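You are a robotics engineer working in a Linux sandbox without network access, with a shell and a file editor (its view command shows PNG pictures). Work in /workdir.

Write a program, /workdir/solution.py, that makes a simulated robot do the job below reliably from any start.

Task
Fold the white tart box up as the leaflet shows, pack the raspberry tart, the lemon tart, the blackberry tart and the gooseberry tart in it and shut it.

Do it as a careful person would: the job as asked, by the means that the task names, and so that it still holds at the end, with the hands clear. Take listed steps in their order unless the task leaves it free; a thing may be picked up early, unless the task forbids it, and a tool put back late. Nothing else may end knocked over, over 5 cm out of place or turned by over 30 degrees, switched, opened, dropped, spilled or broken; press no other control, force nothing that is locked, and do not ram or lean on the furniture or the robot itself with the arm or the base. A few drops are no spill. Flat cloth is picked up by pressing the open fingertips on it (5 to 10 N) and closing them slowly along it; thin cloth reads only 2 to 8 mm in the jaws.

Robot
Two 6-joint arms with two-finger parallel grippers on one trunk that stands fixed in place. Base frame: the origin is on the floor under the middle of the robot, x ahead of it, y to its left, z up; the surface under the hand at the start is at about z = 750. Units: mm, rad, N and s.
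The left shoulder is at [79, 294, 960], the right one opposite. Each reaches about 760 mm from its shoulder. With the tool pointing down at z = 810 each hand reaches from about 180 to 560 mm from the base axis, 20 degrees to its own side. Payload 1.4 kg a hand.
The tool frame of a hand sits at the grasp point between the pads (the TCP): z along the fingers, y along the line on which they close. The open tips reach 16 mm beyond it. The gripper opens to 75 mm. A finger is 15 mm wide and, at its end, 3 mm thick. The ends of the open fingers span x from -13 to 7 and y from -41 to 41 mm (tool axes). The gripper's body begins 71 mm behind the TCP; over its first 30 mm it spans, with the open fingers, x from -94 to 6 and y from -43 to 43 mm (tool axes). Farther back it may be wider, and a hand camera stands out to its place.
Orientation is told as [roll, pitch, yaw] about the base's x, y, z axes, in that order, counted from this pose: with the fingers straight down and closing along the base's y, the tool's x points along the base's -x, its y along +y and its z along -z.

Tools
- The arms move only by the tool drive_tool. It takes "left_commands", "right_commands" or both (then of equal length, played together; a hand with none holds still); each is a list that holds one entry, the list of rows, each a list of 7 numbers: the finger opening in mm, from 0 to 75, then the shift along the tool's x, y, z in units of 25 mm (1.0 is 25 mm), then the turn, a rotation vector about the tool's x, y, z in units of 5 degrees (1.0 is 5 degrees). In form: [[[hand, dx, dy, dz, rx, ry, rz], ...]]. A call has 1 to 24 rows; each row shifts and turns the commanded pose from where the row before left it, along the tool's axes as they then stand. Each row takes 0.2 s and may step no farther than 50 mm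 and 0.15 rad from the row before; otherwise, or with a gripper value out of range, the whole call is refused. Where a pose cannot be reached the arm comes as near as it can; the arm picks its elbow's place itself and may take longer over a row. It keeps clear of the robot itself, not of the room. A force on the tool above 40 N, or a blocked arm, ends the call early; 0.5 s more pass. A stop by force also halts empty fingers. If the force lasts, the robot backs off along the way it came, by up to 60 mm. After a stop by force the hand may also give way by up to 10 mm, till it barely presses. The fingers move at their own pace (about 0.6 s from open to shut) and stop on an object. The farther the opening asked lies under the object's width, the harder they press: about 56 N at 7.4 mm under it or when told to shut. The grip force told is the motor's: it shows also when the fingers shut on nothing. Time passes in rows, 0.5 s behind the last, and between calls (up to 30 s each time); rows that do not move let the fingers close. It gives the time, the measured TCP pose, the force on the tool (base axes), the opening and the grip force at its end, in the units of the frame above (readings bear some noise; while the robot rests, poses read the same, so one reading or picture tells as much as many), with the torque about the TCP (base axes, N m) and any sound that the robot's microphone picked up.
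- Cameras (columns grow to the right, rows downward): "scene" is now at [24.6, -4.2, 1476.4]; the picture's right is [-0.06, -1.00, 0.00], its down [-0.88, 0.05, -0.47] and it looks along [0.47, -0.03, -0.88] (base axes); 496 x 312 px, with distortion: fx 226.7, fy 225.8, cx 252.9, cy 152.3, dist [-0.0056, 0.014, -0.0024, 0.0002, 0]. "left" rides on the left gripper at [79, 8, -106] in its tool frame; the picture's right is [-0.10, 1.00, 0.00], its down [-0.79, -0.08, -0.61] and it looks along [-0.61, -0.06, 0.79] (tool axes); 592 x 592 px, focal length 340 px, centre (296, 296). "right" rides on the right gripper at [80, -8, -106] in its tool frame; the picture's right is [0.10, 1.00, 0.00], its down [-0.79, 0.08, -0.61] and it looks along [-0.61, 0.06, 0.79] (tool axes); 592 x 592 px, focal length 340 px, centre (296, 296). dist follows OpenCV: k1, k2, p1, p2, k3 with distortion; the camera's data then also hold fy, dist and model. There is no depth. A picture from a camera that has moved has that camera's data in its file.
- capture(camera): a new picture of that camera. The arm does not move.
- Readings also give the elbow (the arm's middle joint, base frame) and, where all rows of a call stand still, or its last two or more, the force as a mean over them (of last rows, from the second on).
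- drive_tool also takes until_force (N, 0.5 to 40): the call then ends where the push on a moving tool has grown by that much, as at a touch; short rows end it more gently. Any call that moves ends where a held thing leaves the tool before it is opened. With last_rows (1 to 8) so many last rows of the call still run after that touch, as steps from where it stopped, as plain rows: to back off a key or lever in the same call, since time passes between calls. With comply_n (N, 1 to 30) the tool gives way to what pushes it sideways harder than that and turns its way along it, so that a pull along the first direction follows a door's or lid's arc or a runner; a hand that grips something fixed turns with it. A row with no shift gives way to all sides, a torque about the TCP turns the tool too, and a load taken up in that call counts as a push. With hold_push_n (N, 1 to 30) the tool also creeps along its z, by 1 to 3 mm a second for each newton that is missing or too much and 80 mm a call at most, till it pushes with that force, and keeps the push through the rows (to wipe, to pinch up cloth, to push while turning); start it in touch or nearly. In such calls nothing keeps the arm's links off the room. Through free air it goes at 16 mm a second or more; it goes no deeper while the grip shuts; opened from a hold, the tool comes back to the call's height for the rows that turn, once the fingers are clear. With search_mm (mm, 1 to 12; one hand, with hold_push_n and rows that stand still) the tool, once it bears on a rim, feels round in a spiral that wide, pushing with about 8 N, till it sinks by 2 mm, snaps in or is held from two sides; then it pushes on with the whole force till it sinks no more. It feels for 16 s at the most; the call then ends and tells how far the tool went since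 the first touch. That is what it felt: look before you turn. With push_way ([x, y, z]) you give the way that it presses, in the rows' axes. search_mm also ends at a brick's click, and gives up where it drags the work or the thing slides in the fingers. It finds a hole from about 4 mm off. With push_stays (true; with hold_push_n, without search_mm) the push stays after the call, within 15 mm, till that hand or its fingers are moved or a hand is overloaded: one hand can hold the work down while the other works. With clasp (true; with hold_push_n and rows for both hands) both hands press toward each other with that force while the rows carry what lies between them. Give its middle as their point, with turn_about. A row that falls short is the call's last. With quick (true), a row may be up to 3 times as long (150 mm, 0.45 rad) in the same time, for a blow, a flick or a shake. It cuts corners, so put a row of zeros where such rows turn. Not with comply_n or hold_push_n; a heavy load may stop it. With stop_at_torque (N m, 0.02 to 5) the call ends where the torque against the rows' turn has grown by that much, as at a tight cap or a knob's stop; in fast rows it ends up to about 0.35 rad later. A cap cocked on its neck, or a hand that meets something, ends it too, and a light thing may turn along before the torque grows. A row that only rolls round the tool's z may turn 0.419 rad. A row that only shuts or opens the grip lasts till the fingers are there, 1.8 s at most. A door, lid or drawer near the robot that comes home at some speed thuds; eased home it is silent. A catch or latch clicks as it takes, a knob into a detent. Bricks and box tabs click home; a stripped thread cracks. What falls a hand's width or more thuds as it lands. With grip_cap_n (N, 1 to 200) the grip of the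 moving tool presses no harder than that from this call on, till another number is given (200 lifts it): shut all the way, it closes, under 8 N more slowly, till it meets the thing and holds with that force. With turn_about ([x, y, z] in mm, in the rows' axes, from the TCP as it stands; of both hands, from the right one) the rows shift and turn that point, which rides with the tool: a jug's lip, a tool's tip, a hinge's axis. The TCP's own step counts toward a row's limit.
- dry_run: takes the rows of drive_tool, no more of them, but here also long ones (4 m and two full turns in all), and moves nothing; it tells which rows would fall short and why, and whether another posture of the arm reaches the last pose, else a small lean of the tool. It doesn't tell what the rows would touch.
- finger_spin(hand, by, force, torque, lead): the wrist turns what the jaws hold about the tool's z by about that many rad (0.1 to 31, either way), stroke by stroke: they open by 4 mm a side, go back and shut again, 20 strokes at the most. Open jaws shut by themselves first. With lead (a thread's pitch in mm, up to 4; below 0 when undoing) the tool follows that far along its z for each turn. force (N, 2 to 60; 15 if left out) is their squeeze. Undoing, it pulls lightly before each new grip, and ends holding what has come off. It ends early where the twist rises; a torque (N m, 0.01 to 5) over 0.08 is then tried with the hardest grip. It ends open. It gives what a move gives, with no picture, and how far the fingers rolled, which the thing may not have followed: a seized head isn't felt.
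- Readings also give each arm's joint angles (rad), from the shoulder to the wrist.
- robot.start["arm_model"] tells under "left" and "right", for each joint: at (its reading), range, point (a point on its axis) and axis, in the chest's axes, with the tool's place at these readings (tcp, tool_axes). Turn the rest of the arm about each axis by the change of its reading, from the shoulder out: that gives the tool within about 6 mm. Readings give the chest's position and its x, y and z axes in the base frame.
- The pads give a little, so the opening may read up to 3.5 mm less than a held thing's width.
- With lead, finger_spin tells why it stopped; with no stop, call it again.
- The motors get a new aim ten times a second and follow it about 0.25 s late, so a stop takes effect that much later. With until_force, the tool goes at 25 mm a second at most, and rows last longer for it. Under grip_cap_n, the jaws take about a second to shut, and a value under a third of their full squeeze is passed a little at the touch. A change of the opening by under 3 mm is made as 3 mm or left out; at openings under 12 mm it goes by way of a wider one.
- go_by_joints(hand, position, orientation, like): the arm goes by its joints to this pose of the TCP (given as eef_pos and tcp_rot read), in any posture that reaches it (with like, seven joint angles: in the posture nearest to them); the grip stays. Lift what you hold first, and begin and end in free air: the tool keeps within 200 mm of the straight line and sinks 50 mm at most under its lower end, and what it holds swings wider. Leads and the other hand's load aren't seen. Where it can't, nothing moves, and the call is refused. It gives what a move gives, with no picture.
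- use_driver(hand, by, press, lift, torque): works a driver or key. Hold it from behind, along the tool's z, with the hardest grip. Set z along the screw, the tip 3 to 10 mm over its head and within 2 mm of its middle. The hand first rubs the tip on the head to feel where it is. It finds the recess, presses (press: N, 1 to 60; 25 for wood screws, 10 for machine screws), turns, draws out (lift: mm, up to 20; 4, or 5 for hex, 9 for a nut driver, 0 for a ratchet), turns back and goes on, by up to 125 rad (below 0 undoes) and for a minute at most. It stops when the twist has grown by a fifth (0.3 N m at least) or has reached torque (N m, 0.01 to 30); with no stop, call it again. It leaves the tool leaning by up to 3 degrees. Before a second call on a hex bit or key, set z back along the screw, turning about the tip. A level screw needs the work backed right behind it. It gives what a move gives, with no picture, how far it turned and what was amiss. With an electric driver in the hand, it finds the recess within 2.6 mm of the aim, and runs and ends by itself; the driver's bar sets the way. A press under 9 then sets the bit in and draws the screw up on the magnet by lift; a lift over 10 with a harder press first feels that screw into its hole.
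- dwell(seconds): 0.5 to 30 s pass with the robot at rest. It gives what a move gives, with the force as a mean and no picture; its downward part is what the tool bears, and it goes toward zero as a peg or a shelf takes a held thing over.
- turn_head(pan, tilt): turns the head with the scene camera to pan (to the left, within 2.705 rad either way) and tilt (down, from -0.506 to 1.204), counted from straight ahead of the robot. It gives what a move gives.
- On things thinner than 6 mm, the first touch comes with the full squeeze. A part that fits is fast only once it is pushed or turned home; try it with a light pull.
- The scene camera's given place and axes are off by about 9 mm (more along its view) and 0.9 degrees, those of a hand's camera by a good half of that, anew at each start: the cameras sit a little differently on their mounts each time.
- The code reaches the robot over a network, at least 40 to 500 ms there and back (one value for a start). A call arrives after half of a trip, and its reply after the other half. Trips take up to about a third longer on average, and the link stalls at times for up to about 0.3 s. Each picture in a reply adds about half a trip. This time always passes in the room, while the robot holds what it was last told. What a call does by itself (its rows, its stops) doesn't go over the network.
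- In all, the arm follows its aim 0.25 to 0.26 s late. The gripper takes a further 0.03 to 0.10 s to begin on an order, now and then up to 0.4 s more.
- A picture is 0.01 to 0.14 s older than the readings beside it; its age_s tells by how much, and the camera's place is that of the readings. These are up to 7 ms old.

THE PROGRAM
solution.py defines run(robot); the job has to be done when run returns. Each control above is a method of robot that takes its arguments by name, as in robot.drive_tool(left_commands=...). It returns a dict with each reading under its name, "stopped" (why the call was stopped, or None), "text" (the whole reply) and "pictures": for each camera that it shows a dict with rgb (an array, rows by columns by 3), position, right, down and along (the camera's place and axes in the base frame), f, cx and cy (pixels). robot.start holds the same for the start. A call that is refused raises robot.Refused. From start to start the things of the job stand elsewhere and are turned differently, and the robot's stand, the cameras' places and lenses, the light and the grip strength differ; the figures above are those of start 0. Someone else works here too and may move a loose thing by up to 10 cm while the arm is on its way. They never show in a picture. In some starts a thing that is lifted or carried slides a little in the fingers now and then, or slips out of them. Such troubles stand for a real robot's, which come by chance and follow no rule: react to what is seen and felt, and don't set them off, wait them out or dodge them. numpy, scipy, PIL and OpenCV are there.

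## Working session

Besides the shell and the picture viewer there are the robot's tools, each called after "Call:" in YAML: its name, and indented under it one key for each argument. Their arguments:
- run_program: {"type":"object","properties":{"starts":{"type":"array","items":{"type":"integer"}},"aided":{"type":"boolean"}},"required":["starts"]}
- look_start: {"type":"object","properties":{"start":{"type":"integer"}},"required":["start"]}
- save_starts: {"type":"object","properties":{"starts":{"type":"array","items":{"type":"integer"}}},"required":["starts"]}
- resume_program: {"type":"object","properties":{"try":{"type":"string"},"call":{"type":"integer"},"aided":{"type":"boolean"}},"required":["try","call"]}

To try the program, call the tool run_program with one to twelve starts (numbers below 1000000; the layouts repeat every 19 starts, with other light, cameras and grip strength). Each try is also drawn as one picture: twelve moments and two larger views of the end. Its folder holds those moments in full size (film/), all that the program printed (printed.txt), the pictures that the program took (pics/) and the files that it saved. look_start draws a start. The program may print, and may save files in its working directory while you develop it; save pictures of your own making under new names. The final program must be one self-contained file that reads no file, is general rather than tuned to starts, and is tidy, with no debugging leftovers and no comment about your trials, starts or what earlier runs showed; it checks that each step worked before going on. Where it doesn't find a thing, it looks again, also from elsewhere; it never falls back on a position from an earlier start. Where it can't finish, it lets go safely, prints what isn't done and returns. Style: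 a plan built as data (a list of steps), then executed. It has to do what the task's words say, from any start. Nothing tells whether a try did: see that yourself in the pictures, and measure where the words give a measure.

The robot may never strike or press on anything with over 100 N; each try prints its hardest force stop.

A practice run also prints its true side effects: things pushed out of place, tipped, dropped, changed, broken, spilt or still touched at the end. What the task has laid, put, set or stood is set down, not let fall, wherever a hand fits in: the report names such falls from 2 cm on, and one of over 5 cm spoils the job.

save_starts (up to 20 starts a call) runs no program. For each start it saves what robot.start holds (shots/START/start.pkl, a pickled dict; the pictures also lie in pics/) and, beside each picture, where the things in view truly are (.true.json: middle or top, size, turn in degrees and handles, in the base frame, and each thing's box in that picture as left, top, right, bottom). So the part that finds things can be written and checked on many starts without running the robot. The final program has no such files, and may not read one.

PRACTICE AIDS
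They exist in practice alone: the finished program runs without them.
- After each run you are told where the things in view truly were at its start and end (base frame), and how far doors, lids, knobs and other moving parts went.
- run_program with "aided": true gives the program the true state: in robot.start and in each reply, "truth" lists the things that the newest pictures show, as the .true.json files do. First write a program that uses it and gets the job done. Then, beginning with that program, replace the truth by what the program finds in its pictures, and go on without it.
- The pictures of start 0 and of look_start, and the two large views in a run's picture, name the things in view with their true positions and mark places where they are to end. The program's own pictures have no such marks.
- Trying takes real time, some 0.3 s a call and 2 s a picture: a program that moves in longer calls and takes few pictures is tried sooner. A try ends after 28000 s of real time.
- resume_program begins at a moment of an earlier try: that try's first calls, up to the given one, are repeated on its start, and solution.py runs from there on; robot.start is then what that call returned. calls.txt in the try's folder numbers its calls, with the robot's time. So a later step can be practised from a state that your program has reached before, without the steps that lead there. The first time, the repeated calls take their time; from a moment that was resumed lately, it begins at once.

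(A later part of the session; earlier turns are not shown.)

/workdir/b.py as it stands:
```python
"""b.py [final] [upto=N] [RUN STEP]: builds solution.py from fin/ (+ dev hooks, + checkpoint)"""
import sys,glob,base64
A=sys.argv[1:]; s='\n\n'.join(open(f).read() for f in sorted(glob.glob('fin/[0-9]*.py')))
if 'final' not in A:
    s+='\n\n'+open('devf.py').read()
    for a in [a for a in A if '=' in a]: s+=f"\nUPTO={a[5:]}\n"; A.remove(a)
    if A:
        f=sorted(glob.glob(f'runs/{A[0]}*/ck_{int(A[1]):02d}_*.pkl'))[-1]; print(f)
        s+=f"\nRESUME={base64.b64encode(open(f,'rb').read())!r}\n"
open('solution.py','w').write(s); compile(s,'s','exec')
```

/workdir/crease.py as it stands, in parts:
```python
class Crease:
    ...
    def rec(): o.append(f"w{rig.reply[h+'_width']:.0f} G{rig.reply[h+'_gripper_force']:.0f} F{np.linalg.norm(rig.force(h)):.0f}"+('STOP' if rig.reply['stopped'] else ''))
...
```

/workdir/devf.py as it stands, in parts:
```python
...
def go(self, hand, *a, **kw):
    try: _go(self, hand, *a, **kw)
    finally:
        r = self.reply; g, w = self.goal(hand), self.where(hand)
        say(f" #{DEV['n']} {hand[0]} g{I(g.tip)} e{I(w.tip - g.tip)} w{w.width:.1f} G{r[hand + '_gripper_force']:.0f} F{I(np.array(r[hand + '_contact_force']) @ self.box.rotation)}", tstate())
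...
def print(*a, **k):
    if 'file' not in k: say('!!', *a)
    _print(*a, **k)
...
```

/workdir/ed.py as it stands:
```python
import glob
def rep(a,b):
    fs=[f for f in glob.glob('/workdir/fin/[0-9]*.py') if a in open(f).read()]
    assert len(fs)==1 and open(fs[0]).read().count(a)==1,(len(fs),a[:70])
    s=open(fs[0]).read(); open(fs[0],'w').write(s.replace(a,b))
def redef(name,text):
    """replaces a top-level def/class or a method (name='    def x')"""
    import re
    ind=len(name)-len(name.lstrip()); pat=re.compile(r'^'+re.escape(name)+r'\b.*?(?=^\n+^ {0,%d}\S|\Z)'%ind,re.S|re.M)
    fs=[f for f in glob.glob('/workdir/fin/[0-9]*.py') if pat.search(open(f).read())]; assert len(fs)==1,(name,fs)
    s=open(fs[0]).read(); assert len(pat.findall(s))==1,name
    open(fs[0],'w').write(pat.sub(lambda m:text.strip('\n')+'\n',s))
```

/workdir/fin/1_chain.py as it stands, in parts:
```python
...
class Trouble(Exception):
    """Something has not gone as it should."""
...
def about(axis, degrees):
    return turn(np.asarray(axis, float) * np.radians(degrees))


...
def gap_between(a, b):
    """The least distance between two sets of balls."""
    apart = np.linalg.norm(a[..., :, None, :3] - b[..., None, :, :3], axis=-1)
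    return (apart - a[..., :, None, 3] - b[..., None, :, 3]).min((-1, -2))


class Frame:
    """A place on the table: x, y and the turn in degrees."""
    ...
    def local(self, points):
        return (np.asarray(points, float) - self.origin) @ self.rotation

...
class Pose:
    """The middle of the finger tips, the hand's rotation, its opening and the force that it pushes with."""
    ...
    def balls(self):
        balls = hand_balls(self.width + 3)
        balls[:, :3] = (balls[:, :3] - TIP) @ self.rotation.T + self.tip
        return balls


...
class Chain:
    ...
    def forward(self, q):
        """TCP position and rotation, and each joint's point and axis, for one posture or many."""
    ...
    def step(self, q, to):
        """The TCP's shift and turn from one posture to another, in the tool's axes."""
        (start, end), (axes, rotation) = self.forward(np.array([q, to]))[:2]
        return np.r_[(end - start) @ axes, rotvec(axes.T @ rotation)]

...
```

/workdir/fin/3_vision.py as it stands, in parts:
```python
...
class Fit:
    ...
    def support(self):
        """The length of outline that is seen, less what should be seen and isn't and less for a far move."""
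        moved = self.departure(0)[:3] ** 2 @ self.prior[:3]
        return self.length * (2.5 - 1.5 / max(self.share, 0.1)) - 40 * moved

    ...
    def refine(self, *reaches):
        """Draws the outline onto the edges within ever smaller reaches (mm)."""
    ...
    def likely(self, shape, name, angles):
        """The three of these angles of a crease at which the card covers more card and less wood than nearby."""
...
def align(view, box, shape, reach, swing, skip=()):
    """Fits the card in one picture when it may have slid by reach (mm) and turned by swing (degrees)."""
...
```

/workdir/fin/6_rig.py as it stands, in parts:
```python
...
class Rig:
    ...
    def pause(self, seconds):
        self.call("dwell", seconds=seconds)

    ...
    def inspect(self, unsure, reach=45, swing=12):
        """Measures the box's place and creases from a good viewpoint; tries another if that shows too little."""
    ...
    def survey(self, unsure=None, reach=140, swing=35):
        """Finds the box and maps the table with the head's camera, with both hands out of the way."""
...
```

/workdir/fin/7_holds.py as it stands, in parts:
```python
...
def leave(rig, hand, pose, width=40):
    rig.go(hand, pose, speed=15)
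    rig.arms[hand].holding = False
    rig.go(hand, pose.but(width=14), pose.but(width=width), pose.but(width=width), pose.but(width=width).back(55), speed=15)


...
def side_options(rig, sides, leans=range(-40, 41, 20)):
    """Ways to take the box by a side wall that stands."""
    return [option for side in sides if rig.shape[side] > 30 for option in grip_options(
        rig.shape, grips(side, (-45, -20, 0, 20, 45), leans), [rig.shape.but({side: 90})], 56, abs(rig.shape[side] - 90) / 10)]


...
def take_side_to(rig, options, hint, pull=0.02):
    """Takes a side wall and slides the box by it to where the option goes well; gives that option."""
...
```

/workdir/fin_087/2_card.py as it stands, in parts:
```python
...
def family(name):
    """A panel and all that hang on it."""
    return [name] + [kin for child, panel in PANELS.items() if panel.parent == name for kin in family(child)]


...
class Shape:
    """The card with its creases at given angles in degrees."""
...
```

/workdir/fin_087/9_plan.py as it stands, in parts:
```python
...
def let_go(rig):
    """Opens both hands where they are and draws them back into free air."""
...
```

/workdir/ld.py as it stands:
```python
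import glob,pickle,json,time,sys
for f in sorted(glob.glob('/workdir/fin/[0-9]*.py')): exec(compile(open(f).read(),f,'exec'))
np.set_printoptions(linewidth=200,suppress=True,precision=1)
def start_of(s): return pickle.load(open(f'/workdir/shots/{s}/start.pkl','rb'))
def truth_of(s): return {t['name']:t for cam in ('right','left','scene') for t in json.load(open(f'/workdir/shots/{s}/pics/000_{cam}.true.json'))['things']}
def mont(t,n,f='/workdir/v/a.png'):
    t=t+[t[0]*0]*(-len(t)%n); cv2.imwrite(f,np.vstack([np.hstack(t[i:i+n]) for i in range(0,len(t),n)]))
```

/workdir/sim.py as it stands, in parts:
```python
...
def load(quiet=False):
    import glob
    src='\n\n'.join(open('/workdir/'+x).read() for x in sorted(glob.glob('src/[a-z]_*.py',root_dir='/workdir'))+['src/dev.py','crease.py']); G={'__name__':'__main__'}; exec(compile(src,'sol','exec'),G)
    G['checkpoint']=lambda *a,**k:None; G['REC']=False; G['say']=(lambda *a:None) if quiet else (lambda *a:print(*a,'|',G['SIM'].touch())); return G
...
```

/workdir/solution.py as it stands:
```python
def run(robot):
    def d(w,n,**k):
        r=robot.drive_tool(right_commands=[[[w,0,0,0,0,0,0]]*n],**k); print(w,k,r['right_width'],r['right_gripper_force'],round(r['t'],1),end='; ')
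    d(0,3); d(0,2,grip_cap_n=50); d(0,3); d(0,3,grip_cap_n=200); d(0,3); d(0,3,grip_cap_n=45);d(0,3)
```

View /workdir/v/a.png

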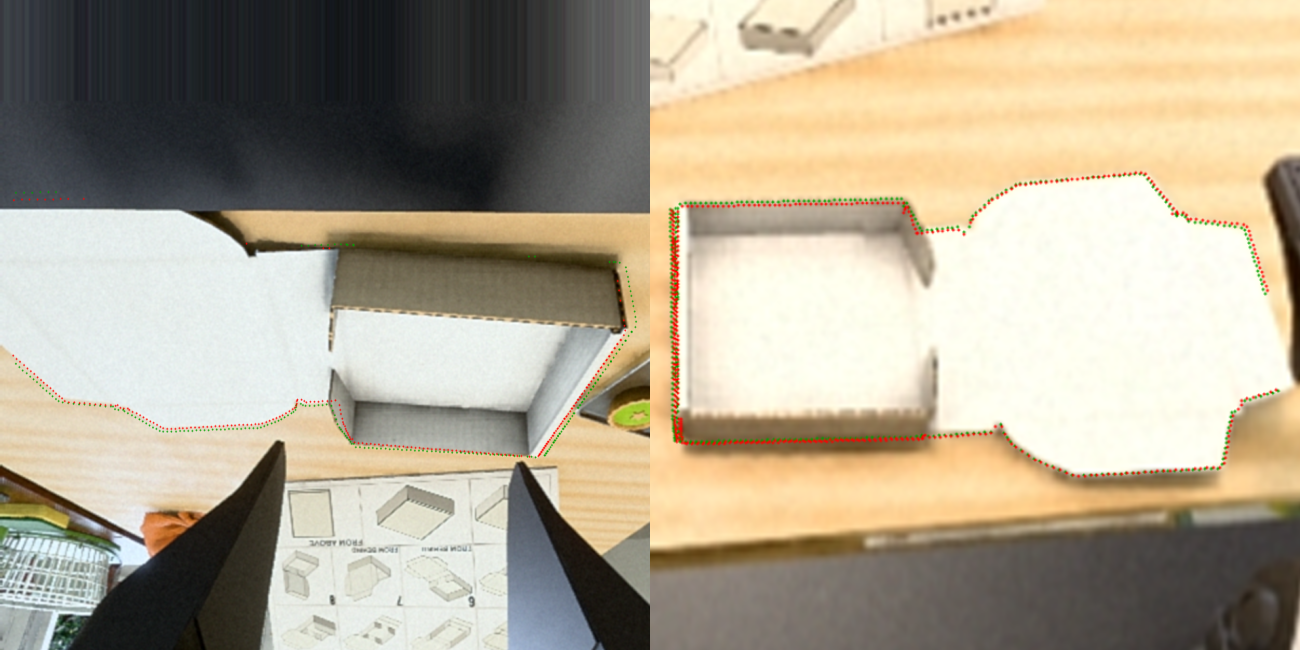

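```bash
cd /workdir && python3 - <<'E'
from ed import *
redef('def locate','''
def locate(view, box, shape, reach, swing, unsure):
    """Fits the card in a picture; unsure gives the range of angles for creases that may be anywhere."""
    loose = {name: 2.0 for name, panel in PANELS.items() if panel.parent and (shape[name] or shape[panel.parent])}
    loose |= dict.fromkeys(unsure, 8.0)
    skip = {kin for name in unsure for kin in family(name)}
    rough = max((align(view, box, shape, reach, swing, left_out) for left_out in [(), skip][:1 + bool(skip)]),
                key=Fit.support)

    def attempt(guess, start):
        fit = Fit(view, box, guess, [reach, reach, swing], loose)
        fit.box, fit.pose = start.box, start.pose
        return fit.refine(7, 5, 3, 2, 2)

    def merit(fit):
        return fit.support() - 1.5 * sum(abs(fit.shape[name] - shape[name]) for name in unsure)

    best = attempt(shape, rough)
    for name, (low, high) in unsure.items():
        angles = rough.likely(best.shape, name, np.arange(low, high + 1, 4.0))
        guesses = [best.shape.but({name: angle}) for angle in angles if abs(angle - best.shape[name]) > 3]
        best = max([best] + [attempt(guess, rough) for guess in guesses], key=merit)
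        if best.share < 0.85 and len(family(name)) > 1:
            guesses = [best.shape.but({name: angle}) for angle in np.arange(low, high + 1, 6.0)]
            best = max([best] + [attempt(guess, align(view, box, guess, reach, swing)) for guess in guesses], key=merit)
    if best.share < 0.7 or best.length < 160:
        raise Trouble("the box is not where it should be")
    return best
''')
redef('def tip_box','''
def tipping(first, wall, top):
    """The hand's way as it tips the box. It bears down only once it is over the wall, lest the box turn in the jaws."""
    panel, poses = PANELS[wall], []
    for share in np.linspace(0, 1, top // 5 + 1):
        tilt = about(panel.axis, -top * share)
        lift, press = np.interp(share, (0, 0.1, 0.55, 0.8), (0, 7, 7, 0)), np.interp(share, (0.7, 0.95), (0, 6))
        poses.append(Pose(panel.hinge + tilt @ (first.tip - panel.hinge) + lift * EZ, tilt @ first.rotation, 0, -press * EZ))
    return poses


def tip_box(rig, wall, top, side_angle, rest, hint):
    """Creases a wall by tipping the box onto it against the table."""
    options = []
    for option in side_options(rig, ["near side"], range(-50, 51, 5)):
        grip = option.detail[0]
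        path = tipping(grip.on(rig.shape.but({"near side": side_angle})), wall, top)
        lever = (PANELS[wall].hinge - path[0].tip) @ PANELS[wall].out
        if lever < 75 and Shape({}).gap(path[-1].balls()) > 4:
            options.append(Option(option.hand, option.cost + (lever - 45) / 4,
                                  option.poses[:3] + path[3::3] + path[-1:], (grip, path)))
    hand, _, _, (grip, path) = take_side_to(rig, options, hint, 0.04)
    rig.go(hand, path[0], spin=3)
    rig.go(hand, *path[:len(path) // 2], spin=4, speed=10)
    rig.go(hand, *path[len(path) // 2:], spin=4, speed=10)
    rig.pause(8)
    rig.go(hand, *path[::-1], spin=5, speed=15)
    leave(rig, hand, grip.on(rig.shape))
    rig.shape = rig.shape.but({wall: rest})
    rig.inspect({wall: (0, 60)})
''')
redef('def carry_out','''
def carry_out(rig, step):
    """Tries a step until it is seen to have worked; says whether it has."""
    for _ in range(4):
        try:
            step.action(rig, *step.arguments)
        except Trouble as trouble:
            print(f"{step.name}: {trouble}")
            if not (recover(rig, step) and step.wanted):
                continue
        if all(rig.shape[name] >= least for name, least in step.wanted.items()):
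            return True
    return False
''')
redef('def recover','''
def recover(rig, step):
    """Lets go and looks how things stand; says whether that has become clear."""
    let_go(rig)
    names = [name for name in (*step.wanted, *step.moved) if name not in SIDES or rig.shape[name] < 80]
    unsure = {name: (-22 if name in EARS else 0, 102) for name in names}
    with suppress(Trouble):
        if rig.tints:
            rig.survey(unsure)
            rig.inspect(unsure, 20, 6)
        return True
    return False
''')
E
time python3 ev.py 087 089 090; python3 b.py 089 7
```

```text
087_start14 57 scene 140 [-1. -1. -1.] {'FS': (61, 13), 'NS': (0, 0)} share 0.99 len 1068
087_start14 85 scene 140 [-1. -1. -1.] {'FS': (54, 20), 'NS': (2, 0)} share 1.00 len 1028
087_start14 210 right 25 [10. -1.  1.] {} share 0.87 len 284
087_start14 253 left fail 15 []
087_start14 289 scene 140 [-1. -4.  0.] {'FW': (88, 90), 'WT': (0, 76), 'IW': (0, 103)} share 0.73 len 1504
087_start14 292 left 20 [ 7. -1. -0.] {'FW': (88, 90), 'WT': (7, 76), 'IW': (1, 103)} share 0.99 len 740
087_start14 337 scene 140 [-4. -1. -0.] {'FW': (89, 90), 'WT': (4, 81), 'IW': (-3, 98)} share 0.73 len 1588
087_start14 340 left 20 [ 6. -1. -1.] {'FW': (88, 90), 'WT': (7, 81), 'IW': (1, 98)} share 0.98 len 736
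087_start14 385 scene 140 [-2. -1.  0.] {'FW': (90, 90), 'WT': (2, 81), 'IW': (-2, 98)} share 0.74 len 1592
087_start14 388 left 20 [ 7. -1. -0.] {'FW': (89, 90), 'WT': (7, 81), 'IW': (1, 98)} share 0.96 len 696
087_start14 433 scene 140 [-3. -1. -0.] {'FW': (91, 90), 'WT': (1, 81), 'IW': (-1, 98)} share 0.74 len 1656
087_start14 435 left 20 [ 6. -2. -1.] {'FW': (89, 90), 'WT': (6, 81), 'IW': (0, 98)} share 0.94 len 720
089_start14 320 right 45 [ 8. -8. -0.] {'BW': (7, 5)} share 0.94 len 712
089_start14 322 right 25 [ 8. -6. -0.] {} share 0.91 len 312
089_start14 334 right 45 [ 6. -9. -0.] {'BW': (7, 5)} share 0.94 len 724
090_start14 308 right 45 [ 9. -5. -0.] {'BW': (8, 9)} share 0.91 len 912
63 cases 15 bad 1 failed; median angle err 2.0 place rms [4.7 3.4 0.5] 1.0s each
runs/089_start14/ck_07_277.pkl
real	1m5.242s
user	1m3.216s
sys	0m0.292s
```

Call:
resume_program:
  try: "089_start14"
  call: 277
  aided: true

```text
start 14: the program ran to its end; ended at 1054 s after 120 calls; force stops 0; side effects: none; picture: runs/091_start14/film.png
truly, at the start (base frame, mm): white tart box middle [350.0, -206.0, 751.0], turned 161.0 degrees; raspberry tart middle [378.0, 179.0, 763.0], turned -114.0 degrees; white tart box inside top [349.0, -208.0, 753.0], turned 161.0 degrees; lemon tart middle [343.0, 100.0, 763.0], turned -114.0 degrees; blackberry tart middle [456.0, 145.0, 763.0], turned -114.0 degrees; gooseberry tart middle [422.0, 66.0, 763.0], turned -114.0 degrees; small baking sheet middle [400.0, 123.0, 755.0], turned -114.0 degrees; white tart box right front ear middle [284.0, -59.0, 751.0], turned to -0.0 degrees (shut 90.0, open 0.0); white tart box right side middle [245.0, -170.0, 751.0], turned to 0.0 degrees (shut 90.0, open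 0.0); white tart box front wall middle [388.0, -96.0, 751.0], turned to -0.0 degrees (shut 90.0, open 0.0); white tart box wall top middle [397.0, -70.0, 751.0], turned to -0.0 degrees (shut 90.0, open 0.0); white tart box inner wall middle [406.0, -44.0, 751.0], turned to 0.0 degrees (shut 90.0, open 0.0); white tart box right back ear middle [207.0, -279.0, 751.0], turned to 0.0 degrees (shut 90.0, open 0.0); white tart box left front ear middle [493.0, -131.0, 751.0], turned to -0.0 degrees (shut 90.0, open 0.0); white tart box left side middle [455.0, -242.0, 751.0], turned to 0.0 degrees (shut 90.0, open 0.0); white tart box back wall middle [312.0, -316.0, 751.0], turned to -0.0 degrees (shut 90.0, open 0.0)
truly, at the end (base frame, mm): white tart box middle [379.0, 29.0, 770.0], turned 151.0 degrees; raspberry tart middle [378.0, 198.0, 763.0], turned -115.0 degrees; white tart box inside top [378.0, 27.0, 771.0], turned 151.0 degrees; lemon tart middle [331.0, 110.0, 763.0], turned -105.0 degrees; blackberry tart middle [457.0, 148.0, 763.0], turned -113.0 degrees; gooseberry tart middle [369.0, 146.0, 763.0], turned -145.0 degrees; white tart box lid flap middle [223.0, -253.0, 782.0], turned to 53.0 degrees (shut 90.0, open 0.0); white tart box left lid wing middle [343.0, -211.0, 778.0], turned to 82.6 degrees (shut 90.0, open 0.0); white tart box lid middle [270.0, -168.0, 758.0], turned to 4.6 degrees (shut 90.0, open 0.0); white tart box right lid wing middle [198.0, -130.0, 778.0], turned to 92.6 degrees (shut 90.0, open 0.0); white tart box right side middle [300.0, 67.0, 794.0], turned to 88.4 degrees (shut 90.0, open 0.0); white tart box wall top middle [416.0, 96.0, 836.0], turned to 75.6 degrees (shut 90.0, open 0.0); small baking sheet middle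 [401.0, 125.0, 755.0], turned -113.0 degrees; white tart box front wall middle [420.0, 103.0, 812.0], turned to 89.6 degrees (shut 90.0, open 0.0); white tart box inner wall middle [417.0, 97.0, 813.0], turned to 103.3 degrees (shut 90.0, open 0.0); white tart box left back ear middle [384.0, -87.0, 775.0], turned to 73.8 degrees (shut 90.0, open 0.0)
truly, parts that move: white tart box right front ear turns from 90 (shut) to 0 (open) degrees: -0 at the start, -0 to 89.9 on the way, 89.9 at the end; white tart box right side turns from 90 (shut) to 0 (open) degrees: 0 at the start, 0 to 90.7 on the way, 88.4 at the end; white tart box front wall turns from 90 (shut) to 0 (open) degrees: -0 at the start, -0 to 89.6 on the way, 89.6 at the end; white tart box wall top turns from 90 (shut) to 0 (open) degrees: -0 at the start, -0 to 93.3 on the way, 75.6 at the end; white tart box inner wall turns from 90 (shut) to 0 (open) degrees: 0 at the start, 0 to 103.4 on the way, 103.3 at the end; white tart box right back ear turns from 90 (shut) to 0 (open) degrees: 0 at the start, 0 to 87 on the way, 82.2 at the end; white tart box left front ear turns from 90 (shut) to 0 (open) degrees: -0 at the start, -0 to 89.9 on the way, 89.6 at the end; white tart box left side turns from 90 (shut) to 0 (open) degrees: 0 at the start, 0 to 90.5 on the way, 88.4 at the end
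fold the far wing in: stopped in row 15 (right hand): the arm was blocked; the commanded pose is now the measured one
fold the far wing in: stopped in row 15 (right hand): the arm was blocked; the commanded pose is now the measured one
fold the far wing in: stopped in row 17 (right hand): the arm was blocked; the commanded pose is now the measured one
fold the far wing in: stopped in row 19 (right hand): the arm was blocked; the commanded pose is now the measured one
Not done: fold the far wing in; pack the raspberry tart; pack the lemon tart; pack the blackberry tart; pack the gooseberry tart; shut the lid
```

```bash
cd /workdir && ./N 091 277 375 | cut -c1-140 | grep -v 'r g.* G0 F\[-\?[0-4],-\?[0-5],-\?[0-4]\]$'
```

```text
== 7 raise the back wall #277 t716 B[378,-178,-10] FBe74 FFe90 FS90 FW89 IW86 NBe81 NFe90 NS91 WT93
* best_place [381,-185,-10]->[380,-100,-10] hint(380, -100, -10) worth[17] space42
#278 l g[-252,549,180] e[-1,-2,2] w74 G0 F[4,2,0]
= #280 hand r25 share0.92 len292 moved[2,2,-1] err[5,-5,-1] cam[0,0,-3] FBe=82/74 WT=81/93 IW=99/86
#282 r g[-86,-45,28] e[0,1,-1] w2 G53 F[-3,-3,2] B[380,-178,-11]
#283 r g[-104,34,28] e[-1,0,0] w2 G53 F[-1,-5,2] B[377,-97,-10] NS90
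* take_side_to right comfort28 cost3 near side al-45 lean25 f-1
#284 r g[-86,-45,28] e[-1,0,0] w2 G52 F[-1,-5,2]
#285 r g[-86,-73,59] e[-3,0,1] w2 G53 F[0,4,8] B[371,-119,-10]z816 BW16 FBe75 FS89 IW92 LID17 WT87
#286 r g[-86,-119,48] e[3,5,5] w2 G53 F[-1,0,17] B[366,-172,-10]z822 BW51 FBe86 FS88 FW90 IW103 LID6 NBe87 WT76
#287 dwell
#288 r g[-86,-45,28] e[0,0,2] w2 G53 F[-1,-4,7] B[377,-97,-10]z755 BW19 FBe78 NBe82
#289 r g[-86,-45,28] e[0,-1,2] w2 G53 F[-2,-3,4] B[376,-98,-10]z754
#290 r g[-84,-22,78] e[-1,0,-2] w40 G0 F[1,1,-1] B[376,-98,-10] BW16 FBe75 LID5
= #292 hand r45 share0.86 len604 moved[1,-4,0] err[5,-6,0] cam[0,0,-1] FBe=82/75 BW=19/16
== 8 fold the flap in #292 t765
* best_place [381,-104,-10]->[381,-104,-10] hint(410, -170, 12) worth[16] space46
* choose right comfort35 cost4 flap al-45 lean24 f1
= #295 hand r25 share0.95 len652 moved[4,7,0] err[9,1,0] cam[0,0,0] FBe=82/75
#297 r g[45,-315,88] e[-1,1,-2] w2 G53 F[1,-3,-1] B[375,-97,-10]z754 BW15 FL14 LID7
#298 r g[45,-293,94] e[-1,4,-3] w2 G53 F[0,0,3] B[377,-88,-9]z754 FL91 LID8
#299 dwell B[379,-90,-10]z754 FL92
#300 r g[45,-306,95] e[1,-3,-2] w2 G53 F[-4,2,-1] B[382,-100,-10] BW16 FL52 LID6
#301 r g[45,-306,95] e[1,-2,-1] w2 G53 F[-1,1,0] B[382,-99,-10]
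#302 r g[23,-320,143] e[1,-1,-1] w30 G0 F[1,0,-2] B[381,-99,-10]
= #304 hand r45 share0.93 len1008 moved[-3,-4,0] err[1,-2,0] cam[0,0,5] FBe=82/75 BW=19/16 FL=55/52
== 9 start the near wing #304 t805
* best_place [382,-101,-10]->[410,-170,28] hint(410, -170, 12) worth[18] space22
* choose right comfort37 cost0 far side al0 lean0 f1
#305 r g[86,0,83] e[0,-1,1] w55 G0 F[-7,-5,0]
= #306 hand r25 share0.97 len304 moved[0,2,0] err[2,0,0] cam[0,0,2] FBe=82/75
#308 r g[86,0,28] e[-2,-2,0] w2 G53 F[-6,-5,2] B[376,-98,-10] BW12 FS89 LID5
#309 r g[107,-11,28] e[-3,-2,0] w2 G53 F[5,5,2] B[401,-165,27] BW9 FS90
#310 r g[86,0,28] e[-3,0,0] w2 G53 F[3,1,0] B[402,-165,27]
#311 r g[86,0,83] e[0,0,-2] w40 G0 F[1,-1,-3] B[402,-166,27]
= #312 hand r40 share0.83 len304 moved[-14,4,-1] err[-6,0,0] cam[0,0,4] FBe=82/75 BW=19/9
* choose right comfort20 cost2 near wing al-20 lean0 f1
? #315 locate failed r25
#316 r g[-100,-250,59] e[-1,2,-1] w72 G0 F[-2,2,5]
#317 r g[-99,-247,66] e[-2,2,-1] w2 G53 F[0,0,-4] B[402,-159,27]z756 BW13 FS89 LID8 NW11
#318 r g[-77,-242,78] e[10,0,-1] w2 G53 F[-4,3,2] B[415,-161,25]z764 LID14 NW100
#319 dwell B[413,-162,25]z763 NW101
#320 r g[-91,-243,76] e[-6,5,-5] w1 G53 F[1,-1,0] B[394,-162,27]z761 LID11 NW60
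#321 r g[-91,-243,76] e[-2,3,-2] w1 G53 F[1,-2,-1] B[396,-162,28]z757 LID10 NW59
#322 r g[-119,-226,120] e[0,-2,-2] w30 G0 F[3,-4,-1] B[396,-162,28] LID5
#323 r g[-72,-82,180] e[2,-2,1] w74 G0 F[-5,1,-1]
= #324 hand r45 share0.99 len972 moved[3,2,1] err[3,-2,0] cam[0,0,3] FBe=81/74 BW=16/13 NW=61/59
== 10 fold the near wing in #324 t861 FBe74
* best_place [399,-164,28]->[465,-110,-56] hint(420, -110, -40) worth[15] space23
* choose right comfort60 cost0 near side al0 lean0 f-1
= #327 hand r25 share0.96 len384 moved[-1,2,0] err[2,0,0] cam[0,0,1] FBe=81/74
#329 r g[-87,0,28] e[0,1,-2] w2 G53 F[1,-1,0] B[396,-161,28]
#331 r g[75,100,28] e[-1,1,2] w2 G53 F[-8,-2,1] B[460,-106,-55]
#332 r g[-85,0,28] e[2,0,2] w2 G53 F[0,1,2] B[462,-110,-56]z754 NS91
#333 r g[-83,0,83] e[-1,1,-1] w40 G0 F[-1,1,-3] B[462,-110,-55]
? #334 locate failed r40
* choose right comfort35 cost5 near wing al30 lean-12 f-1
? #336 locate failed r25
#338 r g[-94,-198,57] e[1,-2,0] w2 G53 F[2,-4,1] B[461,-110,-56] FL53 NW60
#339 r g[-58,-202,45] e[3,1,-4] w2 G53 F[-1,-1,2] B[460,-108,-55]z762 FL54 LID11 NW156
#340 dwell B[460,-107,-55]z760 LID9 NW157
#341 r g[-80,-197,60] e[-2,-2,-1] w1 G53 F[0,0,-2] B[458,-103,-55]z755 FL55 LID7 NW94
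#342 r g[-80,-197,60] e[-1,-2,-1] w1 G53 F[-1,4,-1] B[460,-107,-56]z755 NW93
#343 r g[-77,-192,114] e[-1,-1,-2] w30 G0 F[-1,0,-3] B[460,-107,-56] FL53 LID6
= #345 hand r45 share0.93 len884 moved[-4,-1,0] err[1,-4,0] cam[0,0,4] FBe=81/74 BW=16/13 NW=97/93
== 11 start the far wing #345 t917
* best_place [461,-111,-56]->[461,-111,-56] hint(420, -110, -40) worth[10] space19 3s
* choose right comfort26 cost10 far wing al-5 lean48 f1
= #347 hand r25 share0.98 len776 moved[5,3,-1] err[6,-1,-1] cam[0,0,0] FBe=81/74
#349 r g[97,-226,53] e[-2,-1,3] w2 G53 F[4,-1,-3] B[464,-104,-56]z764 FWg25 LID9
#350 r g[77,-223,61] e[-5,-1,-1] w2 G53 F[2,3,0] B[461,-95,-55]z763 FL57 FWg99 LID8
#351 dwell B[461,-96,-55]z763 FWg100
#352 r g[91,-224,59] e[4,-1,-3] w2 G52 F[-3,-1,0] B[472,-112,-57] FL53 FWg61 LID5
#353 r g[91,-224,59] e[0,-3,-2] w2 G53 F[-4,-1,1] B[467,-107,-57] FWg59
#354 r g[109,-252,102] e[0,0,-2] w30 G0 F[0,1,-2] FWg58
= #356 hand r45 share0.94 len928 moved[1,-3,0] err[0,-4,0] cam[0,0,1] FBe=81/74 BW=15/13 FWg=60/58
== 12 fold the far wing in #356 t954
* best_place [467,-111,-57]->[467,-111,-57] hint(420, -110, -40) worth[10] space23
* choose right comfort24 cost10 far wing al-30 lean0 f1
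= #358 hand r25 share0.98 len520 moved[1,-3,0] err[1,-7,0] cam[0,0,1] FBe=81/74
#360 r g[81,-197,59] e[-1,-2,-1] w2 G53 F[2,4,-2] B[473,-104,-57]z767 FWg87
!#361 stopped in row 15 (right hand): the arm was blocked; the commanded pose is now the measured one
#361 r g[59,-193,52] e[0,0,0] w2 G53 F[3,1,3] B[454,-80,-49]z766 BW9 FL54 FWg145 LID8 NS88
!! fold the far wing in: stopped in row 15 (right hand): the arm was blocked; the commanded pose is now the measured one
#362 r g[59,-193,52] e[0,0,-1] w59 G0 F[3,-3,4] B[452,-80,-50]z758 BW8 FL60 FWg75 LID6 NS89
#363 r g[19,-188,98] e[-1,-2,-7] w59 G0 F[-1,3,-3] B[454,-78,-50]z758 BW10 FL54
#365 r g[112,-355,180] e[-1,-1,-2] w74 G0 F[2,3,2] FL53
? #366 locate failed r140
* best_place [468,-114,-57]->[468,-114,-57] hint(420, -110, -40) worth[10] space24
* choose right comfort25 cost10 far wing al-30 lean0 f1
= #368 hand r25 share0.74 len424 moved[-24,27,4] err[-10,-9,-3] cam[1,-1,1] FBe=81/74 FWg=65/75
#370 r g[81,-197,60] e[2,2,-2] w1 G53 F[1,-1,-1] B[462,-73,-52]z763 BW11 FL54 FWg90 LID3
!#371 stopped in row 15 (right hand): the arm was blocked; the commanded pose is now the measured one
#371 r g[58,-192,54] e[0,0,0] w1 G53 F[-1,1,6] B[434,-49,-42]z769 BW5 FL53 FWg143 LID12 NS88
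!! fold the far wing in: stopped in row 15 (right hand): the arm was blocked; the commanded pose is now the measured one
#372 r g[58,-192,54] e[0,2,-3] w59 G0 F[0,0,4] B[435,-50,-42]z763 BW6 FWg78 LID5
#373 r g[18,-186,99] e[1,-1,-6] w59 G0 F[0,0,-3] B[430,-39,-42]z759 BW8
```

```bash
cd /workdir && cat > tq.py <<'E'
import sys,glob,pickle,numpy as np
f=open(sorted(glob.glob(f'/workdir/runs/{sys.argv[1]}*/rec.pkl'))[-1],'rb'); a,b=int(sys.argv[2]),int(sys.argv[3]); h=sys.argv[4] if len(sys.argv)>4 else 'right'
while 1:
    try: r=pickle.load(f)
    except EOFError: break
    if 'r' in r and a<=r['n']<=b and r['control']!='capture': q=r['r']; print(r['n'],r['control'],'F',q[h+'_contact_force'],'M',q[h+'_ft_torque'],'w',q[h+'_width'],q[h+'_tcp_rot'])
E
python3 tq.py 091 281 289; python3 tq.py 090 281 289;  python3 tq.py 089 283 288; grep -n -A8 "^class Grip" crease.py; ./N 087 223 240 | cut -c1-130
```

```text
281 drive_tool F [-0.3, 0.2, 1.6] M [0.03, 0.06, -0.05] w 56.2 [0.03, 0.456, 1.374]
282 drive_tool F [-3.0, -2.0, 1.5] M [-0.01, 0.03, -0.02] w 2.3 [0.026, 0.448, 1.372]
283 drive_tool F [-2.1, -4.4, 1.7] M [0.0, -0.01, 0.08] w 2.3 [0.03, 0.447, 1.393]
284 drive_tool F [-2.3, -4.9, 2.1] M [-0.02, -0.01, 0.15] w 2.3 [0.03, 0.448, 1.391]
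285 drive_tool F [0.4, 4.3, 8.2] M [-0.67, 0.22, -0.06] w 2.3 [0.038, -0.249, 1.365]
286 drive_tool F [-1.1, 0.0, 17.0] M [-0.54, -0.01, 0.1] w 2.3 [0.122, -1.183, 1.271]
287 dwell F [0.1, 0.9, 14.6] M [-0.29, 0.07, 0.09] w 2.3 [0.114, -1.187, 1.279]
288 drive_tool F [-1.4, -4.2, 6.7] M [0.82, -0.08, -0.02] w 2.3 [0.024, 0.452, 1.393]
289 drive_tool F [-2.5, -3.0, 3.9] M [0.27, -0.28, 0.0] w 2.3 [0.045, 0.454, 1.391]
281 drive_tool F [1.4, 4.5, 13.3] M [1.6, -0.35, -0.07] w 56.2 [0.035, 0.548, 1.366]
282 drive_tool F [0.0, 2.0, 7.2] M [0.5, -0.08, -0.25] w 2.3 [0.028, 0.557, 1.37]
283 drive_tool F [-1.4, -5.9, 6.9] M [0.72, -0.2, -0.01] w 2.3 [0.021, 0.567, 1.391]
284 drive_tool F [-2.6, -6.6, 13.1] M [1.2, -0.36, -0.08] w 2.3 [0.028, 0.571, 1.391]
285 drive_tool F [2.2, 3.5, 7.1] M [-0.71, 0.11, -0.11] w 2.3 [0.031, -0.141, 1.37]
286 drive_tool F [-0.3, 4.7, 11.8] M [-0.64, 0.02, -0.04] w 2.3 [0.075, -1.061, 1.323]
287 dwell F [0.7, 4.4, 8.2] M [-0.31, -0.05, -0.03] w 2.3 [0.072, -1.066, 1.329]
288 drive_tool F [0.8, 4.3, 16.3] M [0.9, -0.15, -0.02] w 2.3 [0.007, 0.513, 1.386]
289 drive_tool F [0.0, 2.2, 11.2] M [0.76, -0.26, -0.03] w 2.3 [0.044, 0.529, 1.401]
283 drive_tool F [-2.8, -4.7, 1.1] M [0.03, 0.0, 0.05] w 2.3 [0.026, 0.358, 1.386]
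284 drive_tool F [-3.5, -4.4, 3.6] M [-0.11, 0.07, 0.05] w 2.3 [0.031, 0.361, 1.386]
285 drive_tool F [3.3, 5.9, 6.7] M [-0.71, 0.15, -0.1] w 2.3 [0.034, -0.321, 1.367]
286 drive_tool F [0.9, 4.5, 7.0] M [-0.72, 0.08, 0.01] w 2.3 [0.105, -1.196, 1.297]
287 dwell F [-0.3, 2.6, 3.5] M [-0.15, 0.08, -0.01] w 2.3 [0.091, -1.188, 1.321]
288 drive_tool F [-2.4, -6.9, 11.3] M [0.8, -0.08, 0.0] w 2.7 [0.032, 0.422, 1.404]
413:class Grip:
414-    def __init__(s,panel,along,depth,lean,flip):
415-        _,p,u,_=PANELS[panel]; s.panel=panel; u=np.r_[u,0.]; a=np.cross(u,EZ); s.args=(along,depth,lean,flip)
416-        s.tip=np.r_[p,1.5]+a*along+u*depth; z=-(u*np.cos(np.radians(lean))+a*np.sin(np.radians(lean))); y=EZ*(-1 if flip else 1); s.R=np.c_[np.cross(y,z),y,z]
417-    def on(s,shape,w=0,back=0):
418-        R=shape.places[s.panel][0]; return Pose(shape.point(s.panel,s.tip-s.R[:,2]*back),R@s.R,w)
419-def rate(rig,h,g,shapes,other=None):
420-    P=[g.on(shapes[0],40,60)]+[g.on(s) for s in shapes]+[g.on(shapes[-1],30,50)]
421-    c=min(card_gap(s,p,(g.panel,),True) for s,p in zip([shapes[0]]+shapes+[shapes[-1]],P))
= #223 hand r45 share0.97 len468 moved[-9,0,-2] err[3,-3,0] cam[0,0,0] NFe=82/79 FFe=81/80 NBe=82/81 FBe=82/74
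== 5 raise the front wall #223 t571 B[376,-252,-5] FBe74 FFe80 FS87 NBe81 NFe79 NS88
* best_place [379,-255,-5]->[375,-275,5] hint(390, -275, 5) worth[18] space75
#224 r g[-86,18,76] e[-2,-1,-1] w55 G0 F[0,-1,2]
= #225 hand r25 share0.97 len376 moved[0,5,0] err[2,2,0] cam[0,0,3] FBe=82/74
#226 r g[-86,45,28] e[-7,-1,0] w55 G0 F[0,-1,2]
#227 r g[-87,45,28] e[-3,0,-2] w2 G53 F[-2,-1,0] B[373,-252,-5] NS90
#228 r g[-94,5,28] e[-1,-1,-2] w2 G53 F[-3,1,2] B[372,-277,5]
* take_side_to right comfort21 cost2 near side al45 lean-30 f-1
#229 r g[-84,45,28] e[8,1,-1] w2 G54 F[-4,-1,5] B[385,-276,5] NS92
#230 r g[-84,70,51] e[14,14,-4] w2 G53 F[0,-2,6] B[386,-242,3]z800 BW-2 FW32 NFe87 NS91
#231 r g[-84,108,53] e[7,1,0] w2 G53 F[0,-2,12] B[373,-208,-5]z841 FFe87 FS83 FW77 NS83
#232 dwell B[373,-208,-5]z842 FFe88 FW78
#234 r g[-84,45,28] e[8,-3,-1] w2 G53 F[-4,3,6] B[384,-279,5] FFe81 FW42 NFe88 NS92
#235 r g[-86,45,28] e[-4,-2,-2] w2 G53 F[3,2,1] B[370,-278,6] NFe87 NS90
#236 r g[-86,18,76] e[3,-1,-2] w40 G0 F[1,1,-2] NFe85 NS88
#237 r g[-137,46,86] e[-2,0,-1] w74 G0 F[0,-1,-3]
? #238 locate failed r45
#239 r g[-115,-154,66] e[-3,2,-2] w74 G0 F[-1,4,1]
= #240 hand r45 share0.97 len400 moved[-1,-2,0] err[4,1,-1] cam[0,0,-1] FS=90/83 FBe=82/74 FW=42/42
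== 6 lock the inner wall #240 t620
* best_place [374,-277,5]->[380,-185,-10] hint(380, -185, -10) worth[20,20] space63
* choose right comfort68 cost0 near side al0 lean0 f-1
```

```bash
cd /workdir && cat > jq.py <<'E'
import sys,glob,pickle,numpy as np
f=open(sorted(glob.glob(f'/workdir/runs/{sys.argv[1]}*/rec.pkl'))[-1],'rb'); a,b=int(sys.argv[2]),int(sys.argv[3]); h=sys.argv[4] if len(sys.argv)>4 else 'right'
while 1:
    try: r=pickle.load(f)
    except EOFError: break
    if 'r' in r and a<=r['n']<=b and r['control']!='capture': q=r['r']; print(r['n'],q[h+'_joint angles'],q[h+'_eef_pos'],q[h+'_elbow'],q[h+'_ft_torque'])
E
python3 jq.py 091 359 362; python3 - <<'E'
exec(open('/workdir/ld.py').read())
import pickle
s=pickle.load(open('/workdir/shots/14/start.pkl','rb')); print(np.array(s['arm_model']['right']['range']).round(2).tolist())
E
./N 087 160 223 | grep -E "choose|beside|dwell|best|r g.*G5" | cut -c1-130; ls runs/091*/film runs/091*/pics | head -30
```

```text
359 [0.131, 0.682, 0.0, 1.679, 1.091, 1.691, -0.405] [352.6, -298.9, 819.3] [245.0, -276.1, 1164.9] [0.03, 0.03, -0.07]
360 [0.176, 0.661, 0.0, 1.705, 1.089, 1.677, -0.363] [345.8, -283.1, 821.8] [239.0, -268.2, 1168.2] [0.02, -0.05, 0.02]
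361 [0.695, 0.808, 0.0, 1.974, 0.85, 2.592, 0.213] [329.1, -254.1, 805.7] [222.1, -165.1, 1142.1] [0.09, -0.18, -0.05]
362 [0.693, 0.806, 0.0, 1.976, 0.841, 2.581, 0.195] [328.8, -254.0, 804.4] [222.0, -165.0, 1143.0] [-0.07, -0.08, 0.05]
[[-2.58, 3.02], [-1.54, 2.06], [0.0, 0.0], [0.03, 3.05], [-1.54, 1.54], [0.03, 3.11], [-2.06, 2.06]]
* best_place [402,-218,-28]->[390,-260,0] hint(390, -260, 0) worth[20,20,20,20,20] space92
* choose right comfort49 cost0 far side al0 lean0 f1
#164 r g[87,0,28] e[-1,2,1] w2 G53 F[-5,-4,1] B[397,-209,-29] FS90
#165 r g[91,1,28] e[-1,2,0] w2 G53 F[6,3,1] B[389,-251,-1]
#166 r g[86,0,28] e[-2,2,0] w2 G53 F[6,2,0] B[388,-252,-1] FS91
* choose right comfort20 cost0 far front ear al8 lean90 f-1
* beside left comfort18 cost2 z[43,-25,-87] x[-50,-87,0] at[-55,174,4] gap49
#176 r g[86,120,33] e[1,3,2] w1 G53 F[6,1,1] B[389,-252,0] FS91
#178 r g[66,63,33] e[-2,0,1] w1 G54 F[0,-1,0] FFe138 FS92
#179 dwell FFe139
#180 r g[55,94,33] e[-2,-1,1] w1 G53 F[3,0,1] B[388,-252,-1] FFe81
#181 r g[55,94,33] e[-2,0,1] w1 G52 F[3,1,0] FFe80
* choose right comfort51 cost0 far back ear al-8 lean-90 f1
* beside left comfort18 cost-6 z[43,-25,-87] x[-50,-87,0] at[-55,174,4] gap176
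#186 r g[86,-120,33] e[4,4,1] w2 G53 F[5,1,-1] B[391,-252,0] FS92
#188 r g[66,-63,33] e[-1,-11,0] w2 G53 F[4,-6,3] B[387,-254,-1] FBe124 FS89
#189 dwell B[386,-254,-2] FBe126 FS88
#190 r g[55,-94,33] e[3,-2,1] w2 G54 F[2,-4,2] FBe79 FS87
#191 r g[55,-94,33] e[3,-2,1] w2 G53 F[-3,-4,3] FBe78
* choose right comfort77 cost0 near back ear al8 lean90 f1
* beside left comfort15 cost-6 z[43,-25,-87] x[-50,-87,0] at[-55,174,4] gap128
#196 r g[-86,-120,33] e[-3,2,0] w1 G53 F[-4,1,2] B[384,-255,-3] NS90
#198 r g[-66,-63,33] e[-2,-2,0] w2 G53 F[5,-1,-1] B[386,-255,-2] NBe139
#199 dwell NBe140 NS89
#200 r g[-55,-94,33] e[-3,0,0] w1 G53 F[-5,0,0] NBe81
#201 r g[-55,-94,33] e[-3,0,1] w1 G52 F[-4,-1,0]
* choose right comfort75 cost0 near front ear al-8 lean-90 f-1
* beside left comfort13 cost2 z[-19,-72,-67] x[-97,26,0] at[55,174,4] gap57
#212 r g[-86,120,33] e[-4,4,-1] w1 G53 F[-4,-2,0] B[379,-254,-3] NS90
#214 r g[-66,63,33] e[-2,0,-1] w1 G53 F[4,0,-3] B[377,-252,-4] NFe137
#215 dwell B[376,-252,-4] NFe138
#216 r g[-55,94,33] e[-1,3,0] w1 G53 F[-4,-2,0] B[376,-252,-5] NFe79
#217 r g[-55,94,33] e[-1,3,0] w1 G53 F[-6,-1,0] FW-2
* best_place [379,-255,-5]->[375,-275,5] hint(390, -275, 5) worth[18] space75
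runs/091_start14/film:
00_714s.png
01_753s.png
02_796s.png
03_839s.png
04_885s.png
05_932s.png
06_932s.png
07_977s.png
08_1001s.png
09_1027s.png
10_1054s.png
11_1054s.png

runs/091_start14/pics:
334_right.json
334_right.png
347_right.json
347_right.png
350_right.json
350_right.png
360_right.json
360_right.png
362_right.json
362_right.png
368_right.json
368_right.png
371_right.json
371_right.png
381_right.json
```

```bash
cd /workdir && python3 - <<'E'
import pickle,cv2,numpy as np
f=open('runs/091_start14/rec.pkl','rb')
while 1:
    try: r=pickle.load(f)
    except EOFError: break
    if r['n'] in(361,) and 'r' in r: print(r['r']['text'][:700]); print(r['r']['t'])
a=[cv2.imread(f'runs/091_start14/film/{n}.png') for n in ('07_977s','08_1001s')]; print(a[0].shape)
cv2.imwrite('v/a.png',np.hstack(a))
E
grep -E "^ *36[0-2]" runs/091*/calls.txt | cut -c1-200
```

```text
t: 966.7
left_eef_pos: [225.3, 394.3, 946.9]
left_tcp_rot: [-0.045, 0.025, -0.007]
left_contact_force: [0.1, -0.4, 0.1]
left_ft_torque: [0.03, -0.02, -0.03]
left_width: 74.9
left_gripper_force: 0.0
left_joint angles: [-0.443, -0.113, 0.0, 2.072, 1.227, 1.541, -0.45]
left_elbow: [51.0, 295.9, 1222.0]
right_eef_pos: [329.1, -254.1, 805.7]
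right_tcp_rot: [-1.067, 0.305, 0.579]
right_contact_force: [2.8, -1.7, 3.1]
right_ft_torque: [0.09, -0.18, -0.05]
right_width: 2.3
right_gripper_force: 53.0
right_joint angles: [0.695, 0.808, 0.0, 1.974, 0.85, 2.592, 0.213]
right_elbow: [222.1, -165.1, 1142.1]
right joints allow a turn about the tool's z of: [1.92, -2.269]
the right forearm leant on something
966.7
(400, 640, 3)
360 963.0 s drive_tool
361 966.7 s drive_tool
362 968.9 s drive_tool
```

View /workdir/v/a.png

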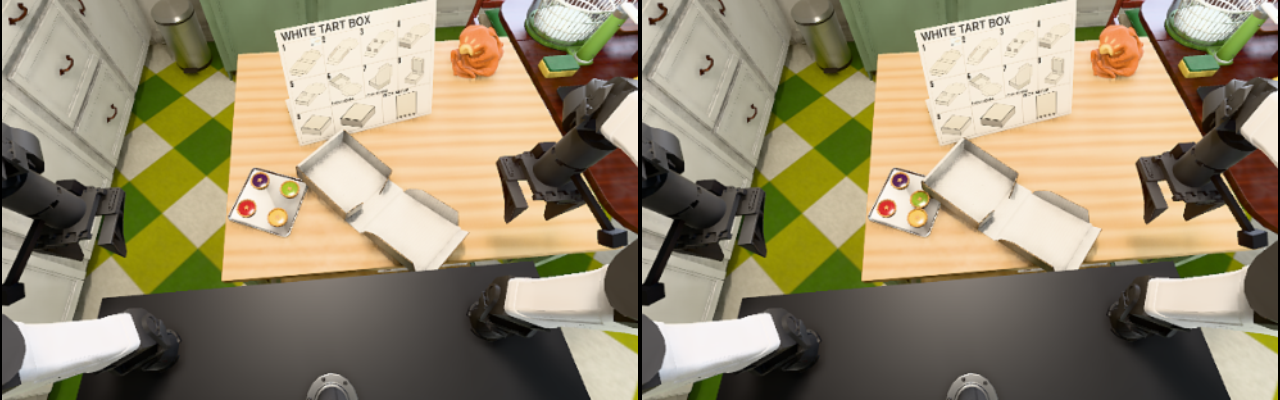

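```bash
cd /workdir && cat ld.py; python3 - <<'E'
exec(open('/workdir/ld.py').read())
import pickle
s=pickle.load(open('/workdir/shots/14/start.pkl','rb')); a=Arm(s,'right')
q=np.array([0.695, 0.808, 1.974, 0.85, 2.592, 0.213]); p,R,P,A=a.chain.forward(q); print(P.round(),p.round(),R.round(2))
b=a.balls(q,2); B=Frame(454,-80,-49); L=np.c_[B.local(b[:,:3]),b[:,3]]
S=Shape({'near side':90,'far side':90,'front wall':90,'wall top':80,'inner wall':99,'back wall':9,'lid':8,'flap':54,'near wing':93,'far wing':145})
print(np.c_[L[-15:],[S.gap(x[None]) for x in L[-15:]]].round())
print(gap_between(b[:-9][:,None],b[-7:]).round()[-15:])
E
```

```text
import glob,pickle,json,time,sys
for f in sorted(glob.glob('/workdir/fin/[0-9]*.py')): exec(compile(open(f).read(),f,'exec'))
np.set_printoptions(linewidth=200,suppress=True,precision=1)
def start_of(s): return pickle.load(open(f'/workdir/shots/{s}/start.pkl','rb'))
def truth_of(s): return {t['name']:t for cam in ('right','left','scene') for t in json.load(open(f'/workdir/shots/{s}/pics/000_{cam}.true.json'))['things']}
def mont(t,n,f='/workdir/v/a.png'):
    t=t+[t[0]*0]*(-len(t)%n); cv2.imwrite(f,np.vstack([np.hstack(t[i:i+n]) for i in range(0,len(t),n)]))
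[[  60. -300.  919.]
 [  75. -287.  960.]
 [ 222. -165. 1143.]
 [ 331.  -74.  934.]
 [ 331.  -74.  850.]
 [ 317. -125.  853.]] [ 329. -254.  806.] [[-0.8 -0.5  0.4]
 [-0.5  0.3 -0.8]
 [ 0.3 -0.8 -0.5]]
[[ -40. -138.   94.   31.   31.]
 [ -64. -130.  107.   31.   29.]
 [ -87. -123.  120.   31.   38.]
 [ -56. -191.  116.    9.   42.]
 [ -58. -220.  125.    9.   41.]
 [ -56. -254.  131.   21.   26.]
 [ -85.  -89.  100.   42.    8.]
 [ -85.  -89.  142.   42.   50.]
 [ -85.  -89.  184.   42.   92.]
 [ -86. -112.  219.   42.  125.]
 [ -86. -136.  254.   42.  152.]
 [ -87. -160.  288.   42.  178.]
 [ -87. -184.  323.   42.  204.]
 [ -88. -207.  358.   42.  230.]
 [ -88. -231.  393.   42.  257.]]
[ 79.  88. 102.  71.  81.  95.  72.  82.  96.  39.  18.   0.  75.  95. 106.]
```

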